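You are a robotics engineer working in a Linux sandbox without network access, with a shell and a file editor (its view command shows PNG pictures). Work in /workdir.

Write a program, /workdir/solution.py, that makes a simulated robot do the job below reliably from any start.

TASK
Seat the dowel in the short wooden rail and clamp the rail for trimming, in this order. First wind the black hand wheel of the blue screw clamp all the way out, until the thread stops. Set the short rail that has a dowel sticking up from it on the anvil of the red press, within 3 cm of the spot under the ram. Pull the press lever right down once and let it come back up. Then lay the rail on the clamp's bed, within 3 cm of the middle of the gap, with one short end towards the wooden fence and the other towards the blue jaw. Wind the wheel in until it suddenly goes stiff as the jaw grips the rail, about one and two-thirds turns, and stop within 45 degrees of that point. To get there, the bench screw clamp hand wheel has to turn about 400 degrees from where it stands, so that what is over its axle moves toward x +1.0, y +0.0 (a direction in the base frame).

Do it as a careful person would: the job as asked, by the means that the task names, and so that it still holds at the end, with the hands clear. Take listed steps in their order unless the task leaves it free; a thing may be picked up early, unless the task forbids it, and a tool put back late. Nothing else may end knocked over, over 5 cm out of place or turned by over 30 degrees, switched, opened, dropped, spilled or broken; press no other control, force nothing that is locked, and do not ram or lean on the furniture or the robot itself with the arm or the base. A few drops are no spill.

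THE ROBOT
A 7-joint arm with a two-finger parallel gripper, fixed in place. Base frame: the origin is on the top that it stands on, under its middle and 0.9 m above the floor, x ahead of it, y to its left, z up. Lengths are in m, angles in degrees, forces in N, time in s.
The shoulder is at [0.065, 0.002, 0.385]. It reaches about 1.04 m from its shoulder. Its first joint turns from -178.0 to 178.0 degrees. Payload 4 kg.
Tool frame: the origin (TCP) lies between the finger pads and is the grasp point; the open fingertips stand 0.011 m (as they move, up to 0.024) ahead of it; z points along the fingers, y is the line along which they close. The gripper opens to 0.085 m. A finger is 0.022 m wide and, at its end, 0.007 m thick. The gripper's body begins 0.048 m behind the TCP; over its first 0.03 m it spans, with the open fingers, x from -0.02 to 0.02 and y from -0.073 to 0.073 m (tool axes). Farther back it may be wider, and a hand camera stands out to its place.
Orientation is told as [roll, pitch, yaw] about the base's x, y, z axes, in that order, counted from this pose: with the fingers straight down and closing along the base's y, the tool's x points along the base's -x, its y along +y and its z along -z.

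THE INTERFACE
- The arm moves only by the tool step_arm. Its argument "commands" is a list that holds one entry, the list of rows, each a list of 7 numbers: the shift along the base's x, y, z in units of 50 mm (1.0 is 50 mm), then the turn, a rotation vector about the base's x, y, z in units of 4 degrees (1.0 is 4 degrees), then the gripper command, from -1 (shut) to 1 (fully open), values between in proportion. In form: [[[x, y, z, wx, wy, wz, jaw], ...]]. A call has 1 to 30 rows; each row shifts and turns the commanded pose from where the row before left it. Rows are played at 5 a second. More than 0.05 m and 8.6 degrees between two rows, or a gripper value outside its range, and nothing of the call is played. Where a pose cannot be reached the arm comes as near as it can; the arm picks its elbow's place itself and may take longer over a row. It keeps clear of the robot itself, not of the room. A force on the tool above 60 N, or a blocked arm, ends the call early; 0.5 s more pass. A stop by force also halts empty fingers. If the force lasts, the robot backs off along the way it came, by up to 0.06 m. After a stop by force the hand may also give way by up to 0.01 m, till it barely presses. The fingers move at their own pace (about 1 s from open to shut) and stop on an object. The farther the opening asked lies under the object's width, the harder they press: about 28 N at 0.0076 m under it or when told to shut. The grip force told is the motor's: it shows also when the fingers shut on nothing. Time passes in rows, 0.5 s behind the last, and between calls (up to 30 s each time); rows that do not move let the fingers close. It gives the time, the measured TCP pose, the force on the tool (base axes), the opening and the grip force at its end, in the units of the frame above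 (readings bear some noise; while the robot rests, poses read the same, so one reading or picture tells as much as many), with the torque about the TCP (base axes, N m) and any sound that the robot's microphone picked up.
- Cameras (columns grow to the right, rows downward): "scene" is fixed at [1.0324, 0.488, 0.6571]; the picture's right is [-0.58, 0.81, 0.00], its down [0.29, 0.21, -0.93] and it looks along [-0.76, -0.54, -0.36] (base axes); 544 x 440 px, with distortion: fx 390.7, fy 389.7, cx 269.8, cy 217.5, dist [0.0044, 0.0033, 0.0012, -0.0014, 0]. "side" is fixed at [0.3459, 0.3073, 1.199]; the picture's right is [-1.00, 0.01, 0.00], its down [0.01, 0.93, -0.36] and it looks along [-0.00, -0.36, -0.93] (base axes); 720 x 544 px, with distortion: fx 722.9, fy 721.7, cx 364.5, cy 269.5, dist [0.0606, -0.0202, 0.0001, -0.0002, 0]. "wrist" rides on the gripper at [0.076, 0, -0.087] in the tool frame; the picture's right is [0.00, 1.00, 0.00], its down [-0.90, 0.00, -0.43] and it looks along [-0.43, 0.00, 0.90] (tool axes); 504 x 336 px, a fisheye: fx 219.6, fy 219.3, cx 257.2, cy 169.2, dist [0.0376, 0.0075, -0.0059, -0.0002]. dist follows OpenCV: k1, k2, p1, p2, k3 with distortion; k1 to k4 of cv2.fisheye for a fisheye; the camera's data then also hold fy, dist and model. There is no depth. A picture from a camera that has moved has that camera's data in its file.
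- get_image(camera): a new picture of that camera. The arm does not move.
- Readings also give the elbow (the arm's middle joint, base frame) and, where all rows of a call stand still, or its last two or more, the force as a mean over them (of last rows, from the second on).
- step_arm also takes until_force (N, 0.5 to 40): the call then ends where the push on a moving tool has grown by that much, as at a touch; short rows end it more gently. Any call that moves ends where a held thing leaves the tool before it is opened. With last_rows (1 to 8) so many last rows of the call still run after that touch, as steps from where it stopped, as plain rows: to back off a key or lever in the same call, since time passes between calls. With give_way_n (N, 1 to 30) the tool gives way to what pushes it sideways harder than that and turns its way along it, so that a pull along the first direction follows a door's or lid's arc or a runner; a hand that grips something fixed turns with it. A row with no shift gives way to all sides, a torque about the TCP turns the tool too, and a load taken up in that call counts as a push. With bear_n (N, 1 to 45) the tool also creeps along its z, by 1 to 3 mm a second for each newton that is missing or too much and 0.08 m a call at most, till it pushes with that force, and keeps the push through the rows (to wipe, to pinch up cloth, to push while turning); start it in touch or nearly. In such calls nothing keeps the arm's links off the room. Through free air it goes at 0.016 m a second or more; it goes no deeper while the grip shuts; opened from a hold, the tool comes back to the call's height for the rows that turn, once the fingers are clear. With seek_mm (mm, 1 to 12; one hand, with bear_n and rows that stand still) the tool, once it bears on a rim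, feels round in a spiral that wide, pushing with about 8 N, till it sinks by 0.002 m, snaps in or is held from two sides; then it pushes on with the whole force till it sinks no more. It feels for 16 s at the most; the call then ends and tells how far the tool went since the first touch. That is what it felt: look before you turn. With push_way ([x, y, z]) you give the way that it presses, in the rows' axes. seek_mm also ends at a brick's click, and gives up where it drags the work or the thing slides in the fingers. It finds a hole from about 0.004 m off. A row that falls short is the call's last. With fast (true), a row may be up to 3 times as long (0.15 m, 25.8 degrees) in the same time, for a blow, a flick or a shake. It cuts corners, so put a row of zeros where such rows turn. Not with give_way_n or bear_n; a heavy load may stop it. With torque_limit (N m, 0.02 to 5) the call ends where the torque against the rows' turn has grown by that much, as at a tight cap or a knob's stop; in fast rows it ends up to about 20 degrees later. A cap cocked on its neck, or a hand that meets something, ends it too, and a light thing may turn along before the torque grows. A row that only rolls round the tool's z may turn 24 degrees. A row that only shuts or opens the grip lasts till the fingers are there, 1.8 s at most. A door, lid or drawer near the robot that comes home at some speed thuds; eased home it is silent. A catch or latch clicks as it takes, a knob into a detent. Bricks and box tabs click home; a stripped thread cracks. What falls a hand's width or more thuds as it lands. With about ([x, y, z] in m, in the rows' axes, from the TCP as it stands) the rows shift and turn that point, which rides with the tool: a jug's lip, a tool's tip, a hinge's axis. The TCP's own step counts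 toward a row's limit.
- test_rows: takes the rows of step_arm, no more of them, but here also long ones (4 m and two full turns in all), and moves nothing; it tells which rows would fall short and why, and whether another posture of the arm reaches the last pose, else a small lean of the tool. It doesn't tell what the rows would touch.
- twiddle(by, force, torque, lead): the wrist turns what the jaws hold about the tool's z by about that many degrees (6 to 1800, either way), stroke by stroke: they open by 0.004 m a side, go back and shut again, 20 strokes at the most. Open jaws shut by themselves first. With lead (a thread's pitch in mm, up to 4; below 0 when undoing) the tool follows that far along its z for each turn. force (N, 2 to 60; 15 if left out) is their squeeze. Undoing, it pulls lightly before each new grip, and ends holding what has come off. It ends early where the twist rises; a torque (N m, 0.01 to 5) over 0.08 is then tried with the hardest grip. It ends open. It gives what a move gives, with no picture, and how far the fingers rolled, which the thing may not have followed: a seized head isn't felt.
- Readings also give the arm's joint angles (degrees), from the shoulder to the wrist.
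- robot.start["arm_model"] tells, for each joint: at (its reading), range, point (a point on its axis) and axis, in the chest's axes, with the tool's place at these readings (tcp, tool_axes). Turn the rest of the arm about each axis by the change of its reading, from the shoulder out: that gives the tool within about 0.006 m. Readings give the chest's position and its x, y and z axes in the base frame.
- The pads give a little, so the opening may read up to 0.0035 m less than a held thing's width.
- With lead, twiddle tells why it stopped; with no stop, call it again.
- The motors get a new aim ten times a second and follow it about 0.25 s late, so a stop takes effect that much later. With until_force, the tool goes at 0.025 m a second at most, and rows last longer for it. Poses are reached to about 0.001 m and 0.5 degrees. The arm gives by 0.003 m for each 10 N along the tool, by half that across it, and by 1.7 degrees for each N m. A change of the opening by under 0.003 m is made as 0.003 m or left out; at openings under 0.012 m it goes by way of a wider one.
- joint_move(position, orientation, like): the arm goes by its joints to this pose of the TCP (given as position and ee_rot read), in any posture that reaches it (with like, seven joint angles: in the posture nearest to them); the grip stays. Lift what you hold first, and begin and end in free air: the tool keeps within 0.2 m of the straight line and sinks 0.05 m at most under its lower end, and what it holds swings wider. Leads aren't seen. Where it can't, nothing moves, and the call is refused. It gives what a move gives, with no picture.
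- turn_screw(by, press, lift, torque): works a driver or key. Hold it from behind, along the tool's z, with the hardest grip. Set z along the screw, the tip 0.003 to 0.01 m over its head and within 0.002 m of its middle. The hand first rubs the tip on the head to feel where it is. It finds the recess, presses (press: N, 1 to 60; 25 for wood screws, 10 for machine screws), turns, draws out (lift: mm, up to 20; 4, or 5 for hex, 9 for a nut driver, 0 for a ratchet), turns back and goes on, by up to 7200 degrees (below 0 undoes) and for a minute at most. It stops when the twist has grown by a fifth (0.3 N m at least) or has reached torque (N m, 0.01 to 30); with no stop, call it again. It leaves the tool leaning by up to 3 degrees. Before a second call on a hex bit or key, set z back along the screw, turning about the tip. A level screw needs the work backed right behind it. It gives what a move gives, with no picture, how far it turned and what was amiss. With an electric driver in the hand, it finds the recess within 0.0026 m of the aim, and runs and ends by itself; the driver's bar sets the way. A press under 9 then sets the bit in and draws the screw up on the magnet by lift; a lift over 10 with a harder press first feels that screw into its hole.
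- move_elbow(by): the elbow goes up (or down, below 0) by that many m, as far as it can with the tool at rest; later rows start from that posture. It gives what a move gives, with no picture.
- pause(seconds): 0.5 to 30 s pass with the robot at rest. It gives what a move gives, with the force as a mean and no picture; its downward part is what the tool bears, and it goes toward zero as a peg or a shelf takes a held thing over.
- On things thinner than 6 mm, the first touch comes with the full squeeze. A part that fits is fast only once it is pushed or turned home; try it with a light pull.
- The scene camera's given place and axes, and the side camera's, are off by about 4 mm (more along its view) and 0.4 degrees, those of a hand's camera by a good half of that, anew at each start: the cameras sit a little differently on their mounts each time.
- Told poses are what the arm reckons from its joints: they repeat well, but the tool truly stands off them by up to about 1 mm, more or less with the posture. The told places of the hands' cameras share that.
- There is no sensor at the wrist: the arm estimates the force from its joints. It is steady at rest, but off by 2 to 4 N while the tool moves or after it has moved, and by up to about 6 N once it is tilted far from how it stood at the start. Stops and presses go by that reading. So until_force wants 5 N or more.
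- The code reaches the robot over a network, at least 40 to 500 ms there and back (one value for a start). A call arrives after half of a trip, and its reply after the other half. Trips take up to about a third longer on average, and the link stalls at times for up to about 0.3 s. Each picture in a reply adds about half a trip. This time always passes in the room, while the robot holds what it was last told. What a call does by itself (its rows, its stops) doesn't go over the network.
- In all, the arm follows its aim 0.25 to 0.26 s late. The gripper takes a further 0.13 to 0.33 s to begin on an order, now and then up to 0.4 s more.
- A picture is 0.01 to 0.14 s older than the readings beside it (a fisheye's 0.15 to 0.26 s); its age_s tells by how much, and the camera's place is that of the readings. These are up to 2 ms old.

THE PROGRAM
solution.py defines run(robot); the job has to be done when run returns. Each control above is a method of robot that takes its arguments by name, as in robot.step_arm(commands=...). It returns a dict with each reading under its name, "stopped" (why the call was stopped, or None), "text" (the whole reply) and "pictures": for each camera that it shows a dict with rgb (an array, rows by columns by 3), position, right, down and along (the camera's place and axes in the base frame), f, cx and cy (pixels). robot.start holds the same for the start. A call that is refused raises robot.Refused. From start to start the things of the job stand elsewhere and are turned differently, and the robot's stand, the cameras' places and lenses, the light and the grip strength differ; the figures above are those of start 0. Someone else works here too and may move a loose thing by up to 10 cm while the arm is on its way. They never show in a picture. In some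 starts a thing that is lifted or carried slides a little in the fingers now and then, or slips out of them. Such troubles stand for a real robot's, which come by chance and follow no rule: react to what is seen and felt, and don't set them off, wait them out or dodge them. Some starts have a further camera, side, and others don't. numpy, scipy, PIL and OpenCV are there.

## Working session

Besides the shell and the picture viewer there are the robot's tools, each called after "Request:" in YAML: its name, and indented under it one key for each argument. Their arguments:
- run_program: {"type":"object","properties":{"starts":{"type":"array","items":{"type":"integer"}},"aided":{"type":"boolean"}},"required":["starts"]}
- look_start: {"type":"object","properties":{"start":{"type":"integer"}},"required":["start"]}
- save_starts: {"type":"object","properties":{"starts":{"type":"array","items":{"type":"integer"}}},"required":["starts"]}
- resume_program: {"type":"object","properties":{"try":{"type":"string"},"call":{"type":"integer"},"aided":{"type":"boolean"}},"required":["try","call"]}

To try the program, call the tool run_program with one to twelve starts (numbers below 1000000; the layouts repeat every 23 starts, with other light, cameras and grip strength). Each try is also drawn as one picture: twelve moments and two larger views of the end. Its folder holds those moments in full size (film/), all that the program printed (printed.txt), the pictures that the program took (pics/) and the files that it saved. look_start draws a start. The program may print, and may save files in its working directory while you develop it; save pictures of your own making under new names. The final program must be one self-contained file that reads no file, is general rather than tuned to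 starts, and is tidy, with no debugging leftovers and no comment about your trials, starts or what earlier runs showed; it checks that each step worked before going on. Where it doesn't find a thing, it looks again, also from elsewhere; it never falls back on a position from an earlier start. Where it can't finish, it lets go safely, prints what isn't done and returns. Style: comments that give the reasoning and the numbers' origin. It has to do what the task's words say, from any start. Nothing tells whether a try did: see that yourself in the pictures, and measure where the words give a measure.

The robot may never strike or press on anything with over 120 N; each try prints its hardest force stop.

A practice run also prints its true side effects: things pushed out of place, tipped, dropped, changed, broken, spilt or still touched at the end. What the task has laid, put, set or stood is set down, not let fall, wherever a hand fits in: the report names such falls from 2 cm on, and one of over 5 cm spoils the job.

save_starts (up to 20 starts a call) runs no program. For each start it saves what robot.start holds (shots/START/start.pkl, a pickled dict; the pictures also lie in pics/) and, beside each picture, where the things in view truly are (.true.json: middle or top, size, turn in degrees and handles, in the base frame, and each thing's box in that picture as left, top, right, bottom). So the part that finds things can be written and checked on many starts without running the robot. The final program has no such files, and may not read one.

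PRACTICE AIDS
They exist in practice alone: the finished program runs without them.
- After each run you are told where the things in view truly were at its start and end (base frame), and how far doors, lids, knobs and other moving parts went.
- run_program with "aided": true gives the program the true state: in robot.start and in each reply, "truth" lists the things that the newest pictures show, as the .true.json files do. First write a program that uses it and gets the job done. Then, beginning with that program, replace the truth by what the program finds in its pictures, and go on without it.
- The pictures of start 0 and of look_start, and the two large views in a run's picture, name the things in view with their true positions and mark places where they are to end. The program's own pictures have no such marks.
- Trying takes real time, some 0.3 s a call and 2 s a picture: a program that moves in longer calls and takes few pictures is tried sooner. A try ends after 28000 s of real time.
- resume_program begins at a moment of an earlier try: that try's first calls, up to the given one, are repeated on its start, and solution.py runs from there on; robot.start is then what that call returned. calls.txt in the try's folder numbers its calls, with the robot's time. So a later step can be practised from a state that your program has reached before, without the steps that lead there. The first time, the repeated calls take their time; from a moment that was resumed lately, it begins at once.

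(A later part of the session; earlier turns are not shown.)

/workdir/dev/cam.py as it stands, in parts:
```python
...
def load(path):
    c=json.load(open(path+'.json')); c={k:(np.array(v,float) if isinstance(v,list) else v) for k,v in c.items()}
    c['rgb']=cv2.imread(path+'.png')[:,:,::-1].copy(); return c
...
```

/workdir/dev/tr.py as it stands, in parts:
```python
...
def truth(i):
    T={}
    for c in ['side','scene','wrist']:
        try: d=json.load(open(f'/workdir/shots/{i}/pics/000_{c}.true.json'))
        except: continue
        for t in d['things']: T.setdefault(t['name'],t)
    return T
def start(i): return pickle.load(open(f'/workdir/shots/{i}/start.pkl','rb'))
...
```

```bash
cd /workdir; ls; ls dev runs; cat dev/base.py; cat dev/cam.py; cat dev/ik.py; cat dev/tr.py
```

```text
dev
pics
runs
shots
solution.py
start0
dev:
base.py
cam.py
dims.pkl
fitdim.py
ik.py
kin.py
lay.py
m_scene0.png
m_scene1.png
m_side0.png
m_side1.png
m_wrist0.png
m_wrist1.png
mont.py
tr.py
z.png
zoom.py

runs:
003_start0
004_start0
005_start0
006_start0
007_start0
import numpy as np, pickle
from scipy.spatial.transform import Rotation as Rot
R0=np.diag([-1.,1,-1])
def rot_of(r): return Rot.from_euler('xyz',r['ee_rot'],degrees=True).as_matrix()@R0
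def eul(R): return Rot.from_matrix(R@R0).as_euler('xyz',degrees=True)
def rz(a): return Rot.from_euler('z',a,degrees=True).as_matrix()
def rx(a): return Rot.from_euler('x',a,degrees=True).as_matrix()
def ry(a): return Rot.from_euler('y',a,degrees=True).as_matrix()
class Arm:
    def __init__(s,robot):
        s.robot=robot; s.r=robot.start; s.cp=s.p; s.cR=s.R; s.jaw=1.0; s.log=[]
    @property
    def p(s): return np.array(s.r['position'],float)
    @property
    def R(s): return rot_of(s.r)
    def rows(s,poses,step=0.04,turn=7.):
        p,R=s.cp,s.cR; rows=[]
        for q,Q in poses:
            d=np.array(q)-p; w=Rot.from_matrix(Q@R.T).as_rotvec(degrees=True)
            n=max(1,int(np.ceil(max(np.linalg.norm(d)/step,np.linalg.norm(w)/turn))))
            rows+=[[*map(float,d/n/0.05),*map(float,w/n/4),s.jaw]]*n
            p,R=np.array(q),Q
        return rows
    def play(s,rows,**k):
        for i in range(0,len(rows),30):
            s.r=s.robot.step_arm(commands=[rows[i:i+30]],**k)
            if s.r['stopped']: print('STOP',s.r['stopped']); s.cp,s.cR=s.p,s.R; break
            for w in rows[i:i+30]:
                s.cp=s.cp+0.05*np.array(w[:3]); s.cR=Rot.from_rotvec(4*np.array(w[3:6]),degrees=True).as_matrix()@s.cR
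        return s.r
    def go(s,p,R=None,step=0.04,turn=7.,**k):
        R=s.cR if R is None else R
        return s.play(s.rows([(p,R)],step,turn),**k)
    def show(s,t=''):
        t=str(t)
        r=s.r; print(t,r['clock'],r['position'],r['ee_rot'],'F',r['force'],'M',r['moment'],r['grip_width'],r['gripper_force'],r['joint angles'] if t[:2] in ('jm','ba') else '')
    def pic(s,cam='wrist'):
        r=s.robot.get_image(camera=cam); s.log.append((cam,r['pictures'][cam],dict(s.r,pictures=None))); return r
    def save(s): pickle.dump(s.log,open('log.pkl','wb'))
S=np.array([0.06,0,0.3847]); L1,L2,L3=0.4208,0.3144,0.3095
def ik(p,R,sw=0.,flip=False):
    W=p-L3*R[:,2]; d=W-S; D=np.linalg.norm(d); u=d/D
    c=(D*D-L1*L1-L2*L2)/(2*L1*L2)
    if abs(c)>1: return None
    q4=np.degrees(np.arccos(c))
    a=(D*D+L1*L1-L2*L2)/(2*D); h=np.sqrt(L1*L1-a*a)
    az=np.degrees(np.arctan2(d[1],d[0])); left=rz(az)[:,1]; up=np.cross(u,left)
    E=S+a*u+h*(np.cos(np.radians(sw))*up+np.sin(np.radians(sw))*left)
    e=(E-S)/L1; q1=np.degrees(np.arctan2(e[1],e[0])); q2=np.degrees(np.arccos(e[2]))
    if abs((q1-az+180)%360-180)>90: q1=(q1+360)%360-180; q2=-q2
    A=rz(q1)@ry(q2); f=A.T@(W-E); q3=-np.degrees(np.arctan2(f[1],f[0]))
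    B=(A@rz(-q3)@ry(q4)).T@R@np.diag([-1.,-1,1])
    a5,q6,a7=Rot.from_matrix(B).as_euler('ZYZ',degrees=True)
    if abs(a5)>90: a5,q6,a7=a5+180,-q6,a7+180
    w=lambda x:(x+180)%360-180
    return np.array([q1,q2,q3,q4,w(-a5),q6,w(-a7)])
def jm(a,p,R,sw=0):
    p=np.array(p,float); q=ik(p,R,sw)
    try:
        a.r=a.robot.joint_move(position=p.tolist(),orientation=eul(R).tolist(),like=q.tolist()); a.cp,a.cR=p,R; a.show('jm '+str(q.round()))
    except a.robot.Refused as e: print('refused',p,q.round(),e)
def lean(t,psi=-90): return rx(-t)@rz(psi)@R0
import numpy as np, cv2, json
def load(path):
    c=json.load(open(path+'.json')); c={k:(np.array(v,float) if isinstance(v,list) else v) for k,v in c.items()}
    c['rgb']=cv2.imread(path+'.png')[:,:,::-1].copy(); return c
def axes(c): return np.array([c['right'],c['down'],c['along']],float)
def proj(c,P):
    X=(np.asarray(P,float)-c['position'])@axes(c).T
    x,y,z=X[...,0],X[...,1],X[...,2]; k=c['dist']
    if c['model']=='fisheye':
        r=np.hypot(x,y)+1e-12; t=np.arctan2(r,z); t2=t*t
        s=t*(1+t2*(k[0]+t2*(k[1]+t2*(k[2]+t2*k[3]))))/r; u,v=x*s,y*s
    else:
        x,y=x/z,y/z; r2=x*x+y*y; s=1+r2*(k[0]+r2*(k[1]+r2*k[4]))
        u=x*s+2*k[2]*x*y+k[3]*(r2+2*x*x); v=y*s+k[2]*(r2+2*y*y)+2*k[3]*x*y
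    return np.stack([c['f']*u+c['cx'],c['fy']*v+c['cy']],-1)
def ray(c,uv):
    uv=np.asarray(uv,float).reshape(-1,1,2); K=np.array([[c['f'],0,c['cx']],[0,c['fy'],c['cy']],[0,0,1]])
    n=(cv2.fisheye.undistortPoints(uv,K,np.array(c['dist'],float)) if c['model']=='fisheye' else cv2.undistortPoints(uv,K,np.array(c['dist'],float))).reshape(-1,2)
    d=np.c_[n,np.ones(len(n))]@axes(c); return d/np.linalg.norm(d,axis=1)[:,None]
def hit(c,uv,val,ax=2):
    d=ray(c,uv); return c['position']+d*((val-c['position'][ax])/d[:,ax])[:,None]
def tri(obs):
    A=np.zeros((3,3));b=np.zeros(3)
    for c,uv in obs:
        d=ray(c,uv)[0]; M=np.eye(3)-np.outer(d,d); A+=M; b+=M@c['position']
    return np.linalg.solve(A,b)
import numpy as np
from scipy.spatial.transform import Rotation as Rot
from base import *
S=np.array([0.06,0,0.3847]); L1,L2,L3=0.4208,0.3144,0.3095
LIM=np.array([[-175,175],[-126,126],[-175,175],[2,145],[-175,175],[-117,117],[-175,175.]])
def fk(q):
    R=rz(q[0])@ry(q[1]); E=S+L1*R[:,2]
    R=R@rz(-q[2])@ry(q[3]); W=E+L2*R[:,2]
    R=R@rz(-q[4])@ry(q[5])@rz(-q[6]); T=W+L3*R[:,2]
    return E,W,T,R@np.diag([-1.,-1,1])
def ik(p,R,sw=0.,flip=False):
    W=p-L3*R[:,2]; d=W-S; D=np.linalg.norm(d); u=d/D
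    c=(D*D-L1*L1-L2*L2)/(2*L1*L2)
    if abs(c)>1: return None
    q4=np.degrees(np.arccos(c))
    a=(D*D+L1*L1-L2*L2)/(2*D); h=np.sqrt(L1*L1-a*a)
    az=np.degrees(np.arctan2(d[1],d[0])); left=rz(az)[:,1]; up=np.cross(u,left)
    E=S+a*u+h*(np.cos(np.radians(sw))*up+np.sin(np.radians(sw))*left)
    e=(E-S)/L1; q1=np.degrees(np.arctan2(e[1],e[0])); q2=np.degrees(np.arccos(e[2]))
    if abs((q1-az+180)%360-180)>90: q1=(q1+360)%360-180; q2=-q2
    A=rz(q1)@ry(q2); f=A.T@(W-E); q3=-np.degrees(np.arctan2(f[1],f[0]))
    B=(A@rz(-q3)@ry(q4)).T@R@np.diag([-1.,-1,1])
    a5,q6,a7=Rot.from_matrix(B).as_euler('ZYZ',degrees=True)
    if flip: a5,q6,a7=a5+180,-q6,a7+180
    w=lambda x:(x+180)%360-180
    return np.array([q1,q2,q3,q4,w(-a5),q6,w(-a7)])
def mast(q):
    E,W,T,_=fk(q); t=np.linspace(0,1,20)[:,None]
    P=np.vstack([S+t*(E-S),E+t*(W-E),W+t*(T-W)])
    return np.hypot(P[:,0]+0.062,P[:,1]-0.177).min()
if __name__=='__main__':
    np.set_printoptions(precision=3,suppress=True)
    print(fk([107.1, -24.5, 71.5, 80.8, 24.2, 106.0, 149.6]))
    np.set_printoptions(precision=0,suppress=True)
    for yaw in (-45,0,45):
        B=rz(yaw)
        for tilt in (90,70,45):
          for sw in (0,-15,-30,-45):
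            q=ik(B@[0.3,0.18,0.042],B@rx(-tilt)@rz(90)@R0,sw)
            print(yaw,'axial',tilt,sw,q,round(mast(q),3))
        for ph in (-30,-15,0,30,60,80):
            q=ik(B@[0.3,0.14,0.042],B@ry(ph)@rz(-90)@R0,0)
            print(yaw,'radial',ph,q,round(mast(q),3))
import pickle,json,glob,numpy as np
def truth(i):
    T={}
    for c in ['side','scene','wrist']:
        try: d=json.load(open(f'/workdir/shots/{i}/pics/000_{c}.true.json'))
        except: continue
        for t in d['things']: T.setdefault(t['name'],t)
    return T
def start(i): return pickle.load(open(f'/workdir/shots/{i}/start.pkl','rb'))
if __name__=='__main__':
  for i in range(40):
    T=truth(i)
    print(i)
    for n,t in T.items():
        print('   ',n,{k:v for k,v in t.items() if k not in('name','box','moves')})
```

```bash
cd /workdir; cat dev/fitdim.py; cat dev/mont.py; cat dev/lay.py; diff <(head -c 100000 solution.py) dev/base.py | head -150; nproc; free -g
```

```text
import numpy as np, cv2, glob, sys, pickle
from cam import *
from scipy.spatial.transform import Rotation as Rot
from scipy.ndimage import map_coordinates
np.set_printoptions(precision=4,suppress=True,linewidth=160)
D=dict(bx=.11,by0=-.25,by1=.008,fy=-.225,fz=.06,jx=.05,jy0=-.108,jy1=-.096,jz0=.02,jz1=.058,nx=.025,ny0=-.033,ny1=-.003,nz=.066,sr=.007,
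 wy0=.127,wy1=.145,wr=.038,pr=.008,py=.19,px=.065,py0=-.277,py1=-.055,cx=.03,cy0=-.27,cy1=-.2,cz=.27,hx=.035,hy1=-.095,hz0=.195,hz1=.265,rx=.011,rz0=.115,rz1=.325,
 ur=.016,ux=.535,lr=.007,prr=.005,hrr=.006,nrr=.003,
 m0=0,m1=0,m2=0,m3=0,m4=0,m5=0)
def model(d):
    g=type('g',(),d)
    B=[((.3-g.bx,g.by0,0),(.3+g.bx,g.by1,.018),0),((.3-g.bx,g.by0,.018),(.3+g.bx,g.fy,g.fz),0),
       ((.3-g.jx,g.jy0,g.jz0),(.3+g.jx,g.jy1,g.jz1),.001),((.3-g.nx,g.ny0,.018-.003),(.3+g.nx,g.ny1,g.nz),g.nrr),
       ((.6-g.px,g.py0,0),(.6+g.px,g.py1,.03),g.prr),((.6-g.cx,g.cy0,.02),(.6+g.cx,g.cy1,g.cz),g.hrr),((.6-g.hx,g.cy1,g.hz0),(.6+g.hx,g.hy1,g.hz1),g.hrr),
       ((.6-g.rx,-.12-g.rx,g.rz0),(.6+g.rx,-.12+g.rx,g.rz1),0.001),((.444,-.183,0),(.504,-.073,.03),0)]
    C=[((.3,g.jy1,.042),(.3,g.wy0,.042),g.sr),((.3-.0199,g.wy1,.042-.0167),(.3-.0199,g.py,.042-.0167),g.pr),((g.ux,-.15,.23),(.565,-.15,.23),g.ur),((.55,-.153,.25),(.55,-.175,.42),g.lr)]
    return B,C,g
def samples(d,eye,n=10):
    B,C,g=model(d); P=[];T=[];V=[];own=[]
    t=((np.arange(n)+.5)/n*.84+.08)[:,None]
    for k,(lo,hi,r) in enumerate(B):
        lo=np.array(lo)+r;hi=np.array(hi)-r
        for ax in range(3):
            u,v=(ax+1)%3,(ax+2)%3
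            for su in(-1,1):
                for sv in(-1,1):
                    a=lo.copy(); a[u]=hi[u] if su>0 else lo[u]; a[v]=hi[v] if sv>0 else lo[v]; b=a.copy(); b[ax]=hi[ax]
                    e=np.eye(3)[ax]; out=np.eye(3)[u]*su+np.eye(3)[v]*sv
                    fu=(eye[u]-a[u])*su>r; fv=(eye[v]-a[v])*sv>r
                    nn=np.cross(e,eye-a); nn/=np.linalg.norm(nn); nn*=np.sign(nn@out)
                    P.append(a+t*(b-a)+r*nn);T+=[e]*n;V+=[(fu!=fv) or (fu and fv and r==0)]*n;own+=[k]*n
    for a,b,r in C:
        a,b=np.array(a),np.array(b); e=(b-a)/np.linalg.norm(b-a); nn=np.cross(e,eye-a); nn/=np.linalg.norm(nn)
        for s in(-1,1): P.append(a+t*(b-a)+s*r*nn);T+=[e]*n;V+=[True]*n;own+=[-1]*n
    for y,sg in((g.wy0,-1),(g.wy1,1)):
        for k in range(12):
            an=np.radians(40+30*k+np.array([0,30])+PH); q=np.c_[.3-g.wr*np.cos(an),[y,y],.042-g.wr*np.sin(an)]
            e=(q[1]-q[0])/np.linalg.norm(q[1]-q[0]); m=q.mean(0); no=m-[.3,y,.042]
            P.append(q[0]+np.array([[.3],[.7]])*(q[1]-q[0]));T+=[e]*2;V+=[((eye-m)@no>0)!=((eye[1]-y)*sg>0)]*2;own+=[-2]*2
    return np.vstack(P),np.array(T),np.array(V),np.array(own)
PH=0
def hidden(P,own,eye,d):
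    B,C,g=model(d); H=np.zeros(len(P),bool); dd=eye-P
    for k,(lo,hi,r) in enumerate(B+[((.262,g.wy0,.004),(.338,g.wy1,.08),0)]):
        if k==len(B): k=-2
        t0=(np.array(lo)-.0005-P)/(dd+1e-12);t1=(np.array(hi)+.0005-P)/(dd+1e-12)
        a=np.minimum(t0,t1).max(1);b=np.maximum(t0,t1).min(1)
        H|=(a<b)&(b>0.02)&(a<1)&(own!=k)
    return H
def cam2(c,d):
    A=axes(c); m=np.array([d[f'm{i}'] for i in range(6)]); c=dict(c)
    c['position']=c['position']+m[:3]@A; A=Rot.from_rotvec(m[3:]).as_matrix()@A
    c['right'],c['down'],c['along']=A; return c
def free(uv):
    x=np.abs(uv[:,0]-252);y=uv[:,1]
    return (y>4)&(y<296)&(np.hypot(x,y-168)<245)&~((x>70)&(x<125)&(y>195))&~((x>70)&(y>238))
cams=[load(f[:-4]) for f in sorted(glob.glob('../runs/005_start0/pics/*wrist.png'))[1:15]]
for c in cams: c['L']=cv2.GaussianBlur(np.log(c['rgb']+12.).astype(np.float32),(0,0),0.7)
def measure(c,d,w):
    k=cam2(c,d); P,T,V,own=samples(d,k['position']); uv=proj(k,P); tt=proj(k,P+1e-3*T)-uv
    ln=np.linalg.norm(tt,axis=1); tt/=ln[:,None]; nn=tt[:,::-1]*[1,-1]
    ok=np.flatnonzero(V&~hidden(P,own,k['position'],d)&free(uv)&(ln>.15))
    s=np.arange(-w-1,w+1.01,.5); G=0
    for o in(-1.5,0,1.5):
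        X=uv[ok,None]+s[None,:,None]*nn[ok,None]+o*tt[ok,None]
        G=G+np.stack([map_coordinates(c['L'][...,ch],[X[...,1],X[...,0]],order=1) for ch in range(3)],-1)/3
    G=G[:,2:]-G[:,:-2]; G=np.sqrt(G.mean(-1)**2+3*G.var(-1)*3); s=s[1:-1]
    i=np.argmax(G[:,1:-1],1)+1; r=np.arange(len(ok)); a,b,cc=G[r,i-1],G[r,i],G[r,i+1]
    good=(b>a)&(b>cc)&(b>.04); off=s[i]+.25*(a-cc)/(a-2*b+cc-1e-9)
    ok=ok[good]; return ok,uv[ok]+off[good,None]*nn[ok],nn[ok]
def resid(d,M):
    out=[]
    for c,(ok,t,nn) in zip(cams,M):
        k=cam2(c,d); out.append(((proj(k,samples(d,k['position'])[0][ok])-t)*nn).sum(1))
    return np.concatenate(out)
if __name__=='__main__':
    d=dict(D); keys=list(d)
    for w,ks in((6,keys[-6:]),(5,keys),(4,keys),(3,keys),(2,keys),(2,keys)):
        M=[measure(c,d,w) for c in cams]; r=resid(d,M)
        J=np.array([(resid({**d,k:d[k]+1e-4},M)-r)/1e-4 for k in ks]).T; x=np.zeros(len(ks))
        for it in range(8):
            W=1/(1+((r+J@x)/(w/5))**2); x=-np.linalg.solve(J.T@(J*W[:,None])+np.eye(len(ks))*3e4,J.T@(W*r))
        for k,v in zip(ks,x): d[k]+=v
        print(w,len(r),np.median(np.abs(r+J@x)))
    print({k:round(float(v),4) for k,v in d.items()}); pickle.dump(d,open('dims.pkl','wb'))
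    ims=[]
    for i in (2,6,7,8,11,12):
        c=cams[i];k=cam2(c,d); im=cv2.resize(c['rgb'][:,:,::-1],None,fx=2,fy=2,interpolation=cv2.INTER_CUBIC)
        P,T,V,own=samples(d,k['position']); uv=proj(k,P)
        for u in uv[V&~hidden(P,own,k['position'],d)]: cv2.circle(im,tuple(np.round(u*2+.5).astype(int)),1,(0,255,0),-1)
        ims.append(im)
    cv2.imwrite('z.png',np.vstack([np.hstack(ims[i:i+2]) for i in(0,2,4)]))
import cv2,numpy as np,sys,glob,os
def mont(files,cols=3,w=660,out='/workdir/dev/z.png',gamma=1.0):
    ims=[]
    for f in files:
        im=cv2.imread(f); im=cv2.resize(im,(w,int(w*im.shape[0]/im.shape[1])),interpolation=cv2.INTER_CUBIC)
        if gamma!=1: im=(255*(im/255.)**gamma).astype(np.uint8)
        cv2.putText(im,os.path.basename(f)[:-4],(5,22),0,0.7,(0,255,255),2); ims.append(im)
    h=max(i.shape[0] for i in ims); ims=[np.pad(i,((0,h-i.shape[0]),(0,0),(0,0))) for i in ims]
    while len(ims)%cols: ims.append(np.zeros_like(ims[0]))
    cv2.imwrite(out,np.vstack([np.hstack(ims[r:r+cols]) for r in range(0,len(ims),cols)]))
if __name__=='__main__':
    mont(sys.argv[3:],int(sys.argv[1]),int(sys.argv[2]))
from tr import *
for i in range(40):
    T=truth(i); s=start(i)
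    b=T['clamp bed']; a=np.radians(b['yaw']-180); R=np.array([[np.cos(a),np.sin(a)],[-np.sin(a),np.cos(a)]])
    f=lambda p:(R@np.array(p[:2])).round(3)
    r=T.get('rail with a started dowel')
    print(i,round(np.degrees(a)%360),'bed',f(b['top']),'anvil',f(T['press anvil']['top']) if 'press anvil' in T else None,'rail',(f(r['centre']),r['centre'][2],round((r['yaw']-np.degrees(a))%360)) if r else None,'tcp',f(s['position']),'scene',f(s['pictures']['scene']['position']),'side',f(s['pictures']['side']['position']), T['bench screw clamp hand wheel']['now'], s['joint angles'])
63,129d62
< def run(robot):
<     a=Arm(robot)
<     def tr(keys=('wheel',)):
<         r=robot.get_image(camera='wrist' if keys==('wheel',) else 'scene')
<         print('   truth',[(t['name'][-12:],t.get('now'),t.get('centre')) for t in r['truth'] if any(k in t['name'] for k in keys)])
<     def jaw(j):
<         a.jaw=j; a.play([[0,0,0,0,0,0,j]])
<     beta=15
<     def wp(phi,th):
<         R=ry(phi)@lean(beta); c=np.array([0.3,0.138+0.004+0.008*(400-th)/360,0.042])
<         return c-0.005*R[:,2],R
<     def wind(th,sg,n,fine,lim):
<         p0,p1=(-4,68) if sg<0 else (68,-4)
<         p,R=wp(30,th)
<         jm(a,p-0.1*R[:,2],R); a.go(p,R,step=0.025); a.show('at')
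<         ph=30
<         for k in range(n):
<             a.play(a.rows([wp(x,th) for x in np.linspace(ph,p0,10)[1:]],turn=8.4)); a.show('back')
<             jaw(-1); a.show('grip'); tr()
<             if k in fine:
<                 for d in range(6,73,6):
<                     a.play(a.rows([wp(p0-sg*d,th+sg*d)])); a.show(f' {k} {d}'); ph=p0-sg*d
<                     if k==n-1: tr()
<                     if abs(a.r['moment'][1])>lim or a.r['stopped']: break
<             else:
<                 a.play(a.rows([wp(p0-sg*d,th+sg*d) for d in range(6,73,6)]),torque_limit=0.5); a.show(f' {k} tl'); ph=p1
<             tr(); th+=sg*72
<             jaw(1)
<         a.go(a.cp-0.12*a.cR[:,2]); tr()
<     wind(400,-1,6,(1,5),1.5)
<     # rail
<     R=lean(30); g=np.array([0.474,-0.128+0.035,0.021])
<     a.jaw=0.8
<     jm(a,g+[0,0.03,0.15],R); a.go(g+[0,0.02,0.05],R); a.go(g,R,step=0.02); a.show('rail')
<     jaw(-1); a.show('grip')
<     a.go(g+[0,0,0.042],R,step=0.02); a.show('lift')
<     g=np.array([0.6,-0.12+0.035,0.051])
<     a.go(g+[0,0.04,0.012],R,step=0.025)
<     a.go(g+[0,0,0.012],R,step=0.02); a.show('in')
<     a.go(g+[0,0,-0.006],R,step=0.004,until_force=6); a.show('down')
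<     jaw(1); a.go(g+[0,0.07,0.05],R)
<     # lever
<     K=('dowel',)
<     piv=np.array([0.55,-0.15,0.23]); ball=lambda t: piv+rx(-t)@[0,-0.0335,0.2306]
<     a.go([0.55,0.05,0.2]); jm(a,[0.52,0.02,0.53],lean(10))
<     L=lambda t:(ball(t)+0.0*lean(10)[:,2],lean(10))
<     a.go(ball(0)+[0,0.02,0.07],L(0)[1]); a.go(*L(0),step=0.025); a.show('ball'); a.pic()
<     jaw(-1); a.show('grip'); a.pic()
<     t=0
<     while t<110:
<         t+=10 if t<40 else 4
<         a.play(a.rows([L(t-2),L(t)],step=0.02)); F=np.array(a.r['force']); u=(ball(t)-piv)/0.233; tg=np.cross([-1,0,0],u)
<         a.show(f'lever {t} ft {-F@tg:.1f} fr {F@u:.1f}')
<         if t in(40,60,72) or t>=80: tr(K)
<         if a.r['stopped'] or np.linalg.norm(a.r['force'])>50: break
<     a.pic(); a.pic('scene')
<     a.play(a.rows([L(x) for x in np.linspace(t,0,15)[1:]])); a.show('up'); a.pic()
<     jaw(1); a.go(a.cp+[0,0.02,0.07]); tr(K)
<     a.go([0.55,0.05,0.5]); jm(a,g+[0,0.1,0.08],R); a.pic()
<     a.go(g+[0,0.03,0.03]); a.go(g,step=0.02); jaw(-1); a.go(g+[0,0,0.01]); a.pic()
<     g=np.array([0.47,-0.14+0.035,0.021]); a.go([0.47,-0.085,0.061],step=0.03); a.go(g+[0,0,0.01],step=0.02); a.go(g-[0,0,0.006],step=0.004,until_force=6); a.show('down')
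<     jaw(0.8); a.go(g+[0,0.02,0.07]); a.go([0.47,-0.13,0.1],lean(0)); a.pic(); a.go([0.47,-0.14,0.02],step=0.02); a.show('ba'); jaw(-1); a.pic()
<     a.go([0.47,-0.158,0.048],step=0.02); a.pic(); a.go([0.4,-0.158,0.048],step=0.02); a.pic(); a.go([0.3,-0.158,0.048],step=0.02); a.show('ba'); a.pic()
<     a.go([0.3,-0.158,0.032],step=0.004,until_force=6); a.show('down'); jaw(1); a.go([0.3,-0.14,0.13]); a.pic(); a.go([0.33,0.0,0.2]); a.pic()
<     wind(0,1,9,(1,7,8),2.0)
<     a.go([0.33,0.05,0.2],lean(0)); a.pic()
<     a.save()
2
               total        used        free      shared  buff/cache   available
Mem:               3           0           3           0           0           3
Swap:              0           0           0
```

View /workdir/start0/pics/000_scene.png

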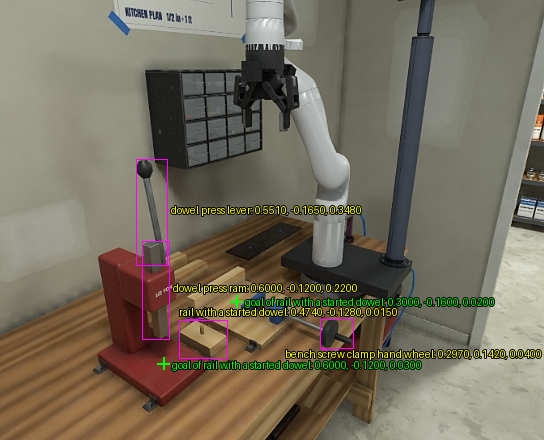

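```bash
cd /workdir/dev; ls ../runs/005_start0/pics ../runs/006_start0/pics ../runs/007_start0 ; python3 -c "
import pickle;print({k:round(float(v),4) for k,v in pickle.load(open('dims.pkl','rb')).items()})"; python3 mont.py 4 480 $(ls ../runs/005_start0/pics/*wrist.png); python3 -c "
from tr import *
s=start(0)
for k,v in s.items():
    if k=='pictures':
        for c,p in v.items(): print(c,{a:(b if a!='rgb' else b.shape) for a,b in p.items()})
    else: print(k,str(v)[:700])
for n,t in truth(0).items(): print(n,t)
"
```

```text
../runs/005_start0/pics:
000_scene.json
000_scene.png
000_side.json
000_side.png
000_wrist.json
000_wrist.png
004_wrist.json
004_wrist.png
007_wrist.json
007_wrist.png
011_wrist.json
011_wrist.png
015_wrist.json
015_wrist.png
018_wrist.json
018_wrist.png
022_wrist.json
022_wrist.png
025_wrist.json
025_wrist.png
026_scene.json
026_scene.png
027_side.json
027_side.png
030_wrist.json
030_wrist.png
034_wrist.json
034_wrist.png
038_wrist.json
038_wrist.png
041_wrist.json
041_wrist.png
045_wrist.json
045_wrist.png
050_wrist.json
050_wrist.png
053_wrist.json
053_wrist.png
055_scene.json
055_scene.png
056_side.json
056_side.png
059_wrist.json
059_wrist.png
061_wrist.json
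061_wrist.png
064_wrist.json
064_wrist.png
069_wrist.json
069_wrist.png
077_wrist.json
077_wrist.png

../runs/006_start0/pics:
000_scene.json
000_scene.png
000_side.json
000_side.png
000_wrist.json
000_wrist.png
004_wrist.json
004_wrist.png
013_wrist.json
013_wrist.png
014_scene.json
014_scene.png
015_side.json
015_side.png
027_side.json
027_side.png
033_side.json
033_side.png
040_side.json
040_side.png
046_side.json
046_side.png
053_side.json
053_side.png
065_wrist.json
065_wrist.png
066_scene.json
066_scene.png
067_side.json
067_side.png
072_side.json
072_side.png
074_wrist.json
074_wrist.png
076_wrist.json
076_wrist.png
078_wrist.json
078_wrist.png
081_wrist.json
081_wrist.png
083_wrist.json
083_wrist.png
085_wrist.json
085_wrist.png
087_wrist.json
087_wrist.png
088_scene.json
088_scene.png
092_wrist.json
092_wrist.png
093_side.json
093_side.png
097_wrist.json
097_wrist.png
099_wrist.json
099_wrist.png
102_wrist.json
102_wrist.png
104_wrist.json
104_wrist.png
105_scene.json
105_scene.png
110_side.json
110_side.png
117_side.json
117_side.png
120_side.json
120_side.png
122_wrist.json
122_wrist.png
123_scene.json
123_scene.png
128_side.json
128_side.png

../runs/007_start0:
calls.txt
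film
film.png
log.pkl
pics
printed.txt
solution.py
{'bx': 0.1092, 'by0': -0.2492, 'by1': 0.0085, 'fy': -0.2204, 'fz': 0.0598, 'jx': 0.0489, 'jy0': -0.1053, 'jy1': -0.0944, 'jz0': 0.0205, 'jz1': 0.055, 'nx': 0.0255, 'ny0': -0.0309, 'ny1': 0.0004, 'nz': 0.0686, 'sr': 0.0065, 'wy0': 0.1312, 'wy1': 0.1452, 'wr': 0.0352, 'pr': 0.0076, 'py': 0.1901, 'px': 0.0694, 'py0': -0.2792, 'py1': -0.0503, 'cx': 0.0293, 'cy0': -0.2789, 'cy1': -0.2057, 'cz': 0.2688, 'hx': 0.0342, 'hy1': -0.0966, 'hz0': 0.1907, 'hz1': 0.2693, 'rx': 0.012, 'rz0': 0.1107, 'rz1': 0.3284, 'ur': 0.0153, 'ux': 0.535, 'lr': 0.0073, 'prr': 0.0052, 'hrr': 0.0055, 'nrr': 0.0112, 'm0': 0.0018, 'm1': 0.0011, 'm2': 0.0021, 'm3': -0.003, 'm4': -0.0053, 'm5': 0.0024}
stopped None
text clock: 0.0
position: [0.3761, -0.0014, 0.5498]
ee_rot: [-0.1, 0.0, 0.0]
force: [0.0, 0.0, 0.0]
moment: [0.0, 0.0, 0.0]
grip_width: 0.0853
gripper_force: 0.1
joint angles: [107.1, -24.5, 71.5, 80.8, 24.2, 106.0, 149.6]
elbow: [0.1191, -0.1591, 0.7699]
chest position: [0.0, 0.0, 0.3847]
chest axes: [[1.0, 0.0, 0.0], [0.0, 1.0, 0.0], [0.0, 0.0, 1.0]]
clock 0.0
position [0.3761, -0.0014, 0.5498]
ee_rot [-0.1, 0.0, 0.0]
force [0.0, 0.0, 0.0]
moment [0.0, 0.0, 0.0]
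grip_width 0.0853
gripper_force 0.1
joint angles [107.1, -24.5, 71.5, 80.8, 24.2, 106.0, 149.6]
elbow [0.1191, -0.1591, 0.7699]
chest position [0.0, 0.0, 0.3847]
chest axes [[1.0, 0.0, 0.0], [0.0, 1.0, 0.0], [0.0, 0.0, 1.0]]
scene {'position': array([1.0324, 0.488 , 0.6571]), 'right': array([-0.5835,  0.8121,  0.    ]), 'down': array([ 0.2927,  0.2103, -0.9328]), 'along': array([-0.7576, -0.5443, -0.3604]), 'f': 390.7, 'cx': 269.8, 'cy': 217.5, 'fy': 389.7, 'dist': array([ 0.0044,  0.0033,  0.0012, -0.0014,  0.    ]), 'model': 'radial', 'age_s': 0.041, 'rgb': (440, 544, 3)}
wrist {'position': array([ 0.3001, -0.0008,  0.6365]), 'right': array([ 0.0011,  1.    , -0.0016]), 'down': array([ 9.029e-01, -3.000e-04,  4.299e-01]), 'along': array([ 0.4299, -0.0018, -0.9029]), 'f': 219.6, 'cx': 257.2, 'cy': 169.2, 'fy': 219.3, 'dist': array([ 0.0376,  0.0075, -0.0059, -0.0002]), 'model': 'fisheye', 'age_s': 0.207, 'rgb': (336, 504, 3)}
side {'position': array([0.3459, 0.3073, 1.199 ]), 'right': array([-1.    ,  0.0072,  0.    ]), 'down': array([ 0.0068,  0.9331, -0.3596]), 'along': array([-0.0026, -0.3596, -0.9331]), 'f': 722.9, 'cx': 364.5, 'cy': 269.5, 'fy': 721.7, 'dist': array([ 0.0606, -0.0202,  0.0001, -0.0002,  0.    ]), 'model': 'radial', 'age_s': 0.039, 'rgb': (544, 720, 3)}
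arm_model {'at': [107.13, -24.48, 71.45, 80.81, 24.2, 106.01, 149.65], 'range': [[-175.0, 175.0], [-126.0, 126.0], [-175.0, 175.0], [2.0, 145.0], [-175.0, 175.0], [-117.0, 117.0], [-175.0, 175.0]], 'point': [[0.06, 0.0, -0.1283], [0.0651, 0.0016, 0.0], [0.0969, -0.0799, 0.1915], [0.119, -0.1585, 0.3855], [0.2884, -0.0526, 0.4454], [0.3762, -0.0011, 0.4746], [0.3762, -0.0011, 0.3071]], 'axis': [[0.0, 0.0, 1.0], [-0.9556, -0.2946, 0.0], [-0.1221, 0.396, -0.9101], [-0.5581, 0.7308, 0.3929], [-0.8297, -0.4855, -0.2754], [-0.5048, 0.8633, -0.0013], [-0.0003, 0.0014, 1.0]], 'slides': [False, False, False, False, False, False, False], 'tcp': [0.3762, -0.0013, 0.1651], 'tool_axes': [[-1.0, 0.0007, -0.0003], [
bench screw clamp hand wheel {'name': 'bench screw clamp hand wheel', 'centre': [0.297, 0.142, 0.04], 'handles': [[0.28, 0.171, 0.025]], 'moves': 'turns', 'axis': [0.0, -1.0, 0.0], 'pivot': [0.3, 0.141, 0.042], 'now': 400.0, 'shut_open': [0.0, 1800.0], 'box': [374, 427, 419, 472]}
rail with a started dowel {'name': 'rail with a started dowel', 'centre': [0.474, -0.128, 0.015], 'size': [0.11, 0.06, 0.03], 'yaw': 90.0, 'tilt': 0, 'foot_top_z': [0.0, 0.03], 'box': [273, 252, 311, 316]}
press anvil {'name': 'press anvil', 'top': [0.6, -0.12, 0.03], 'size': [0.13, 0.08], 'yaw': 180.0}
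dowel press lever {'name': 'dowel press lever', 'centre': [0.551, -0.165, 0.348], 'handles': [[0.55, -0.177, 0.44]], 'moves': 'turns', 'axis': [-1.0, 0.0, 0.0], 'pivot': [0.55, -0.15, 0.23], 'now': -0.0, 'shut_open': [0.0, 100.0], 'box': [178, 98, 236, 231]}
clamp bed {'name': 'clamp bed', 'top': [0.3, -0.165, 0.018], 'size': [0.2, 0.104], 'yaw': 180.0}
dowel press ram {'name': 'dowel press ram', 'centre': [0.6, -0.12, 0.22], 'moves': 'slides', 'axis': [0.0, 0.0, -1.0], 'now': -0.0, 'shut_open': [0.0, 0.056], 'box': [166, 202, 216, 275]}
```

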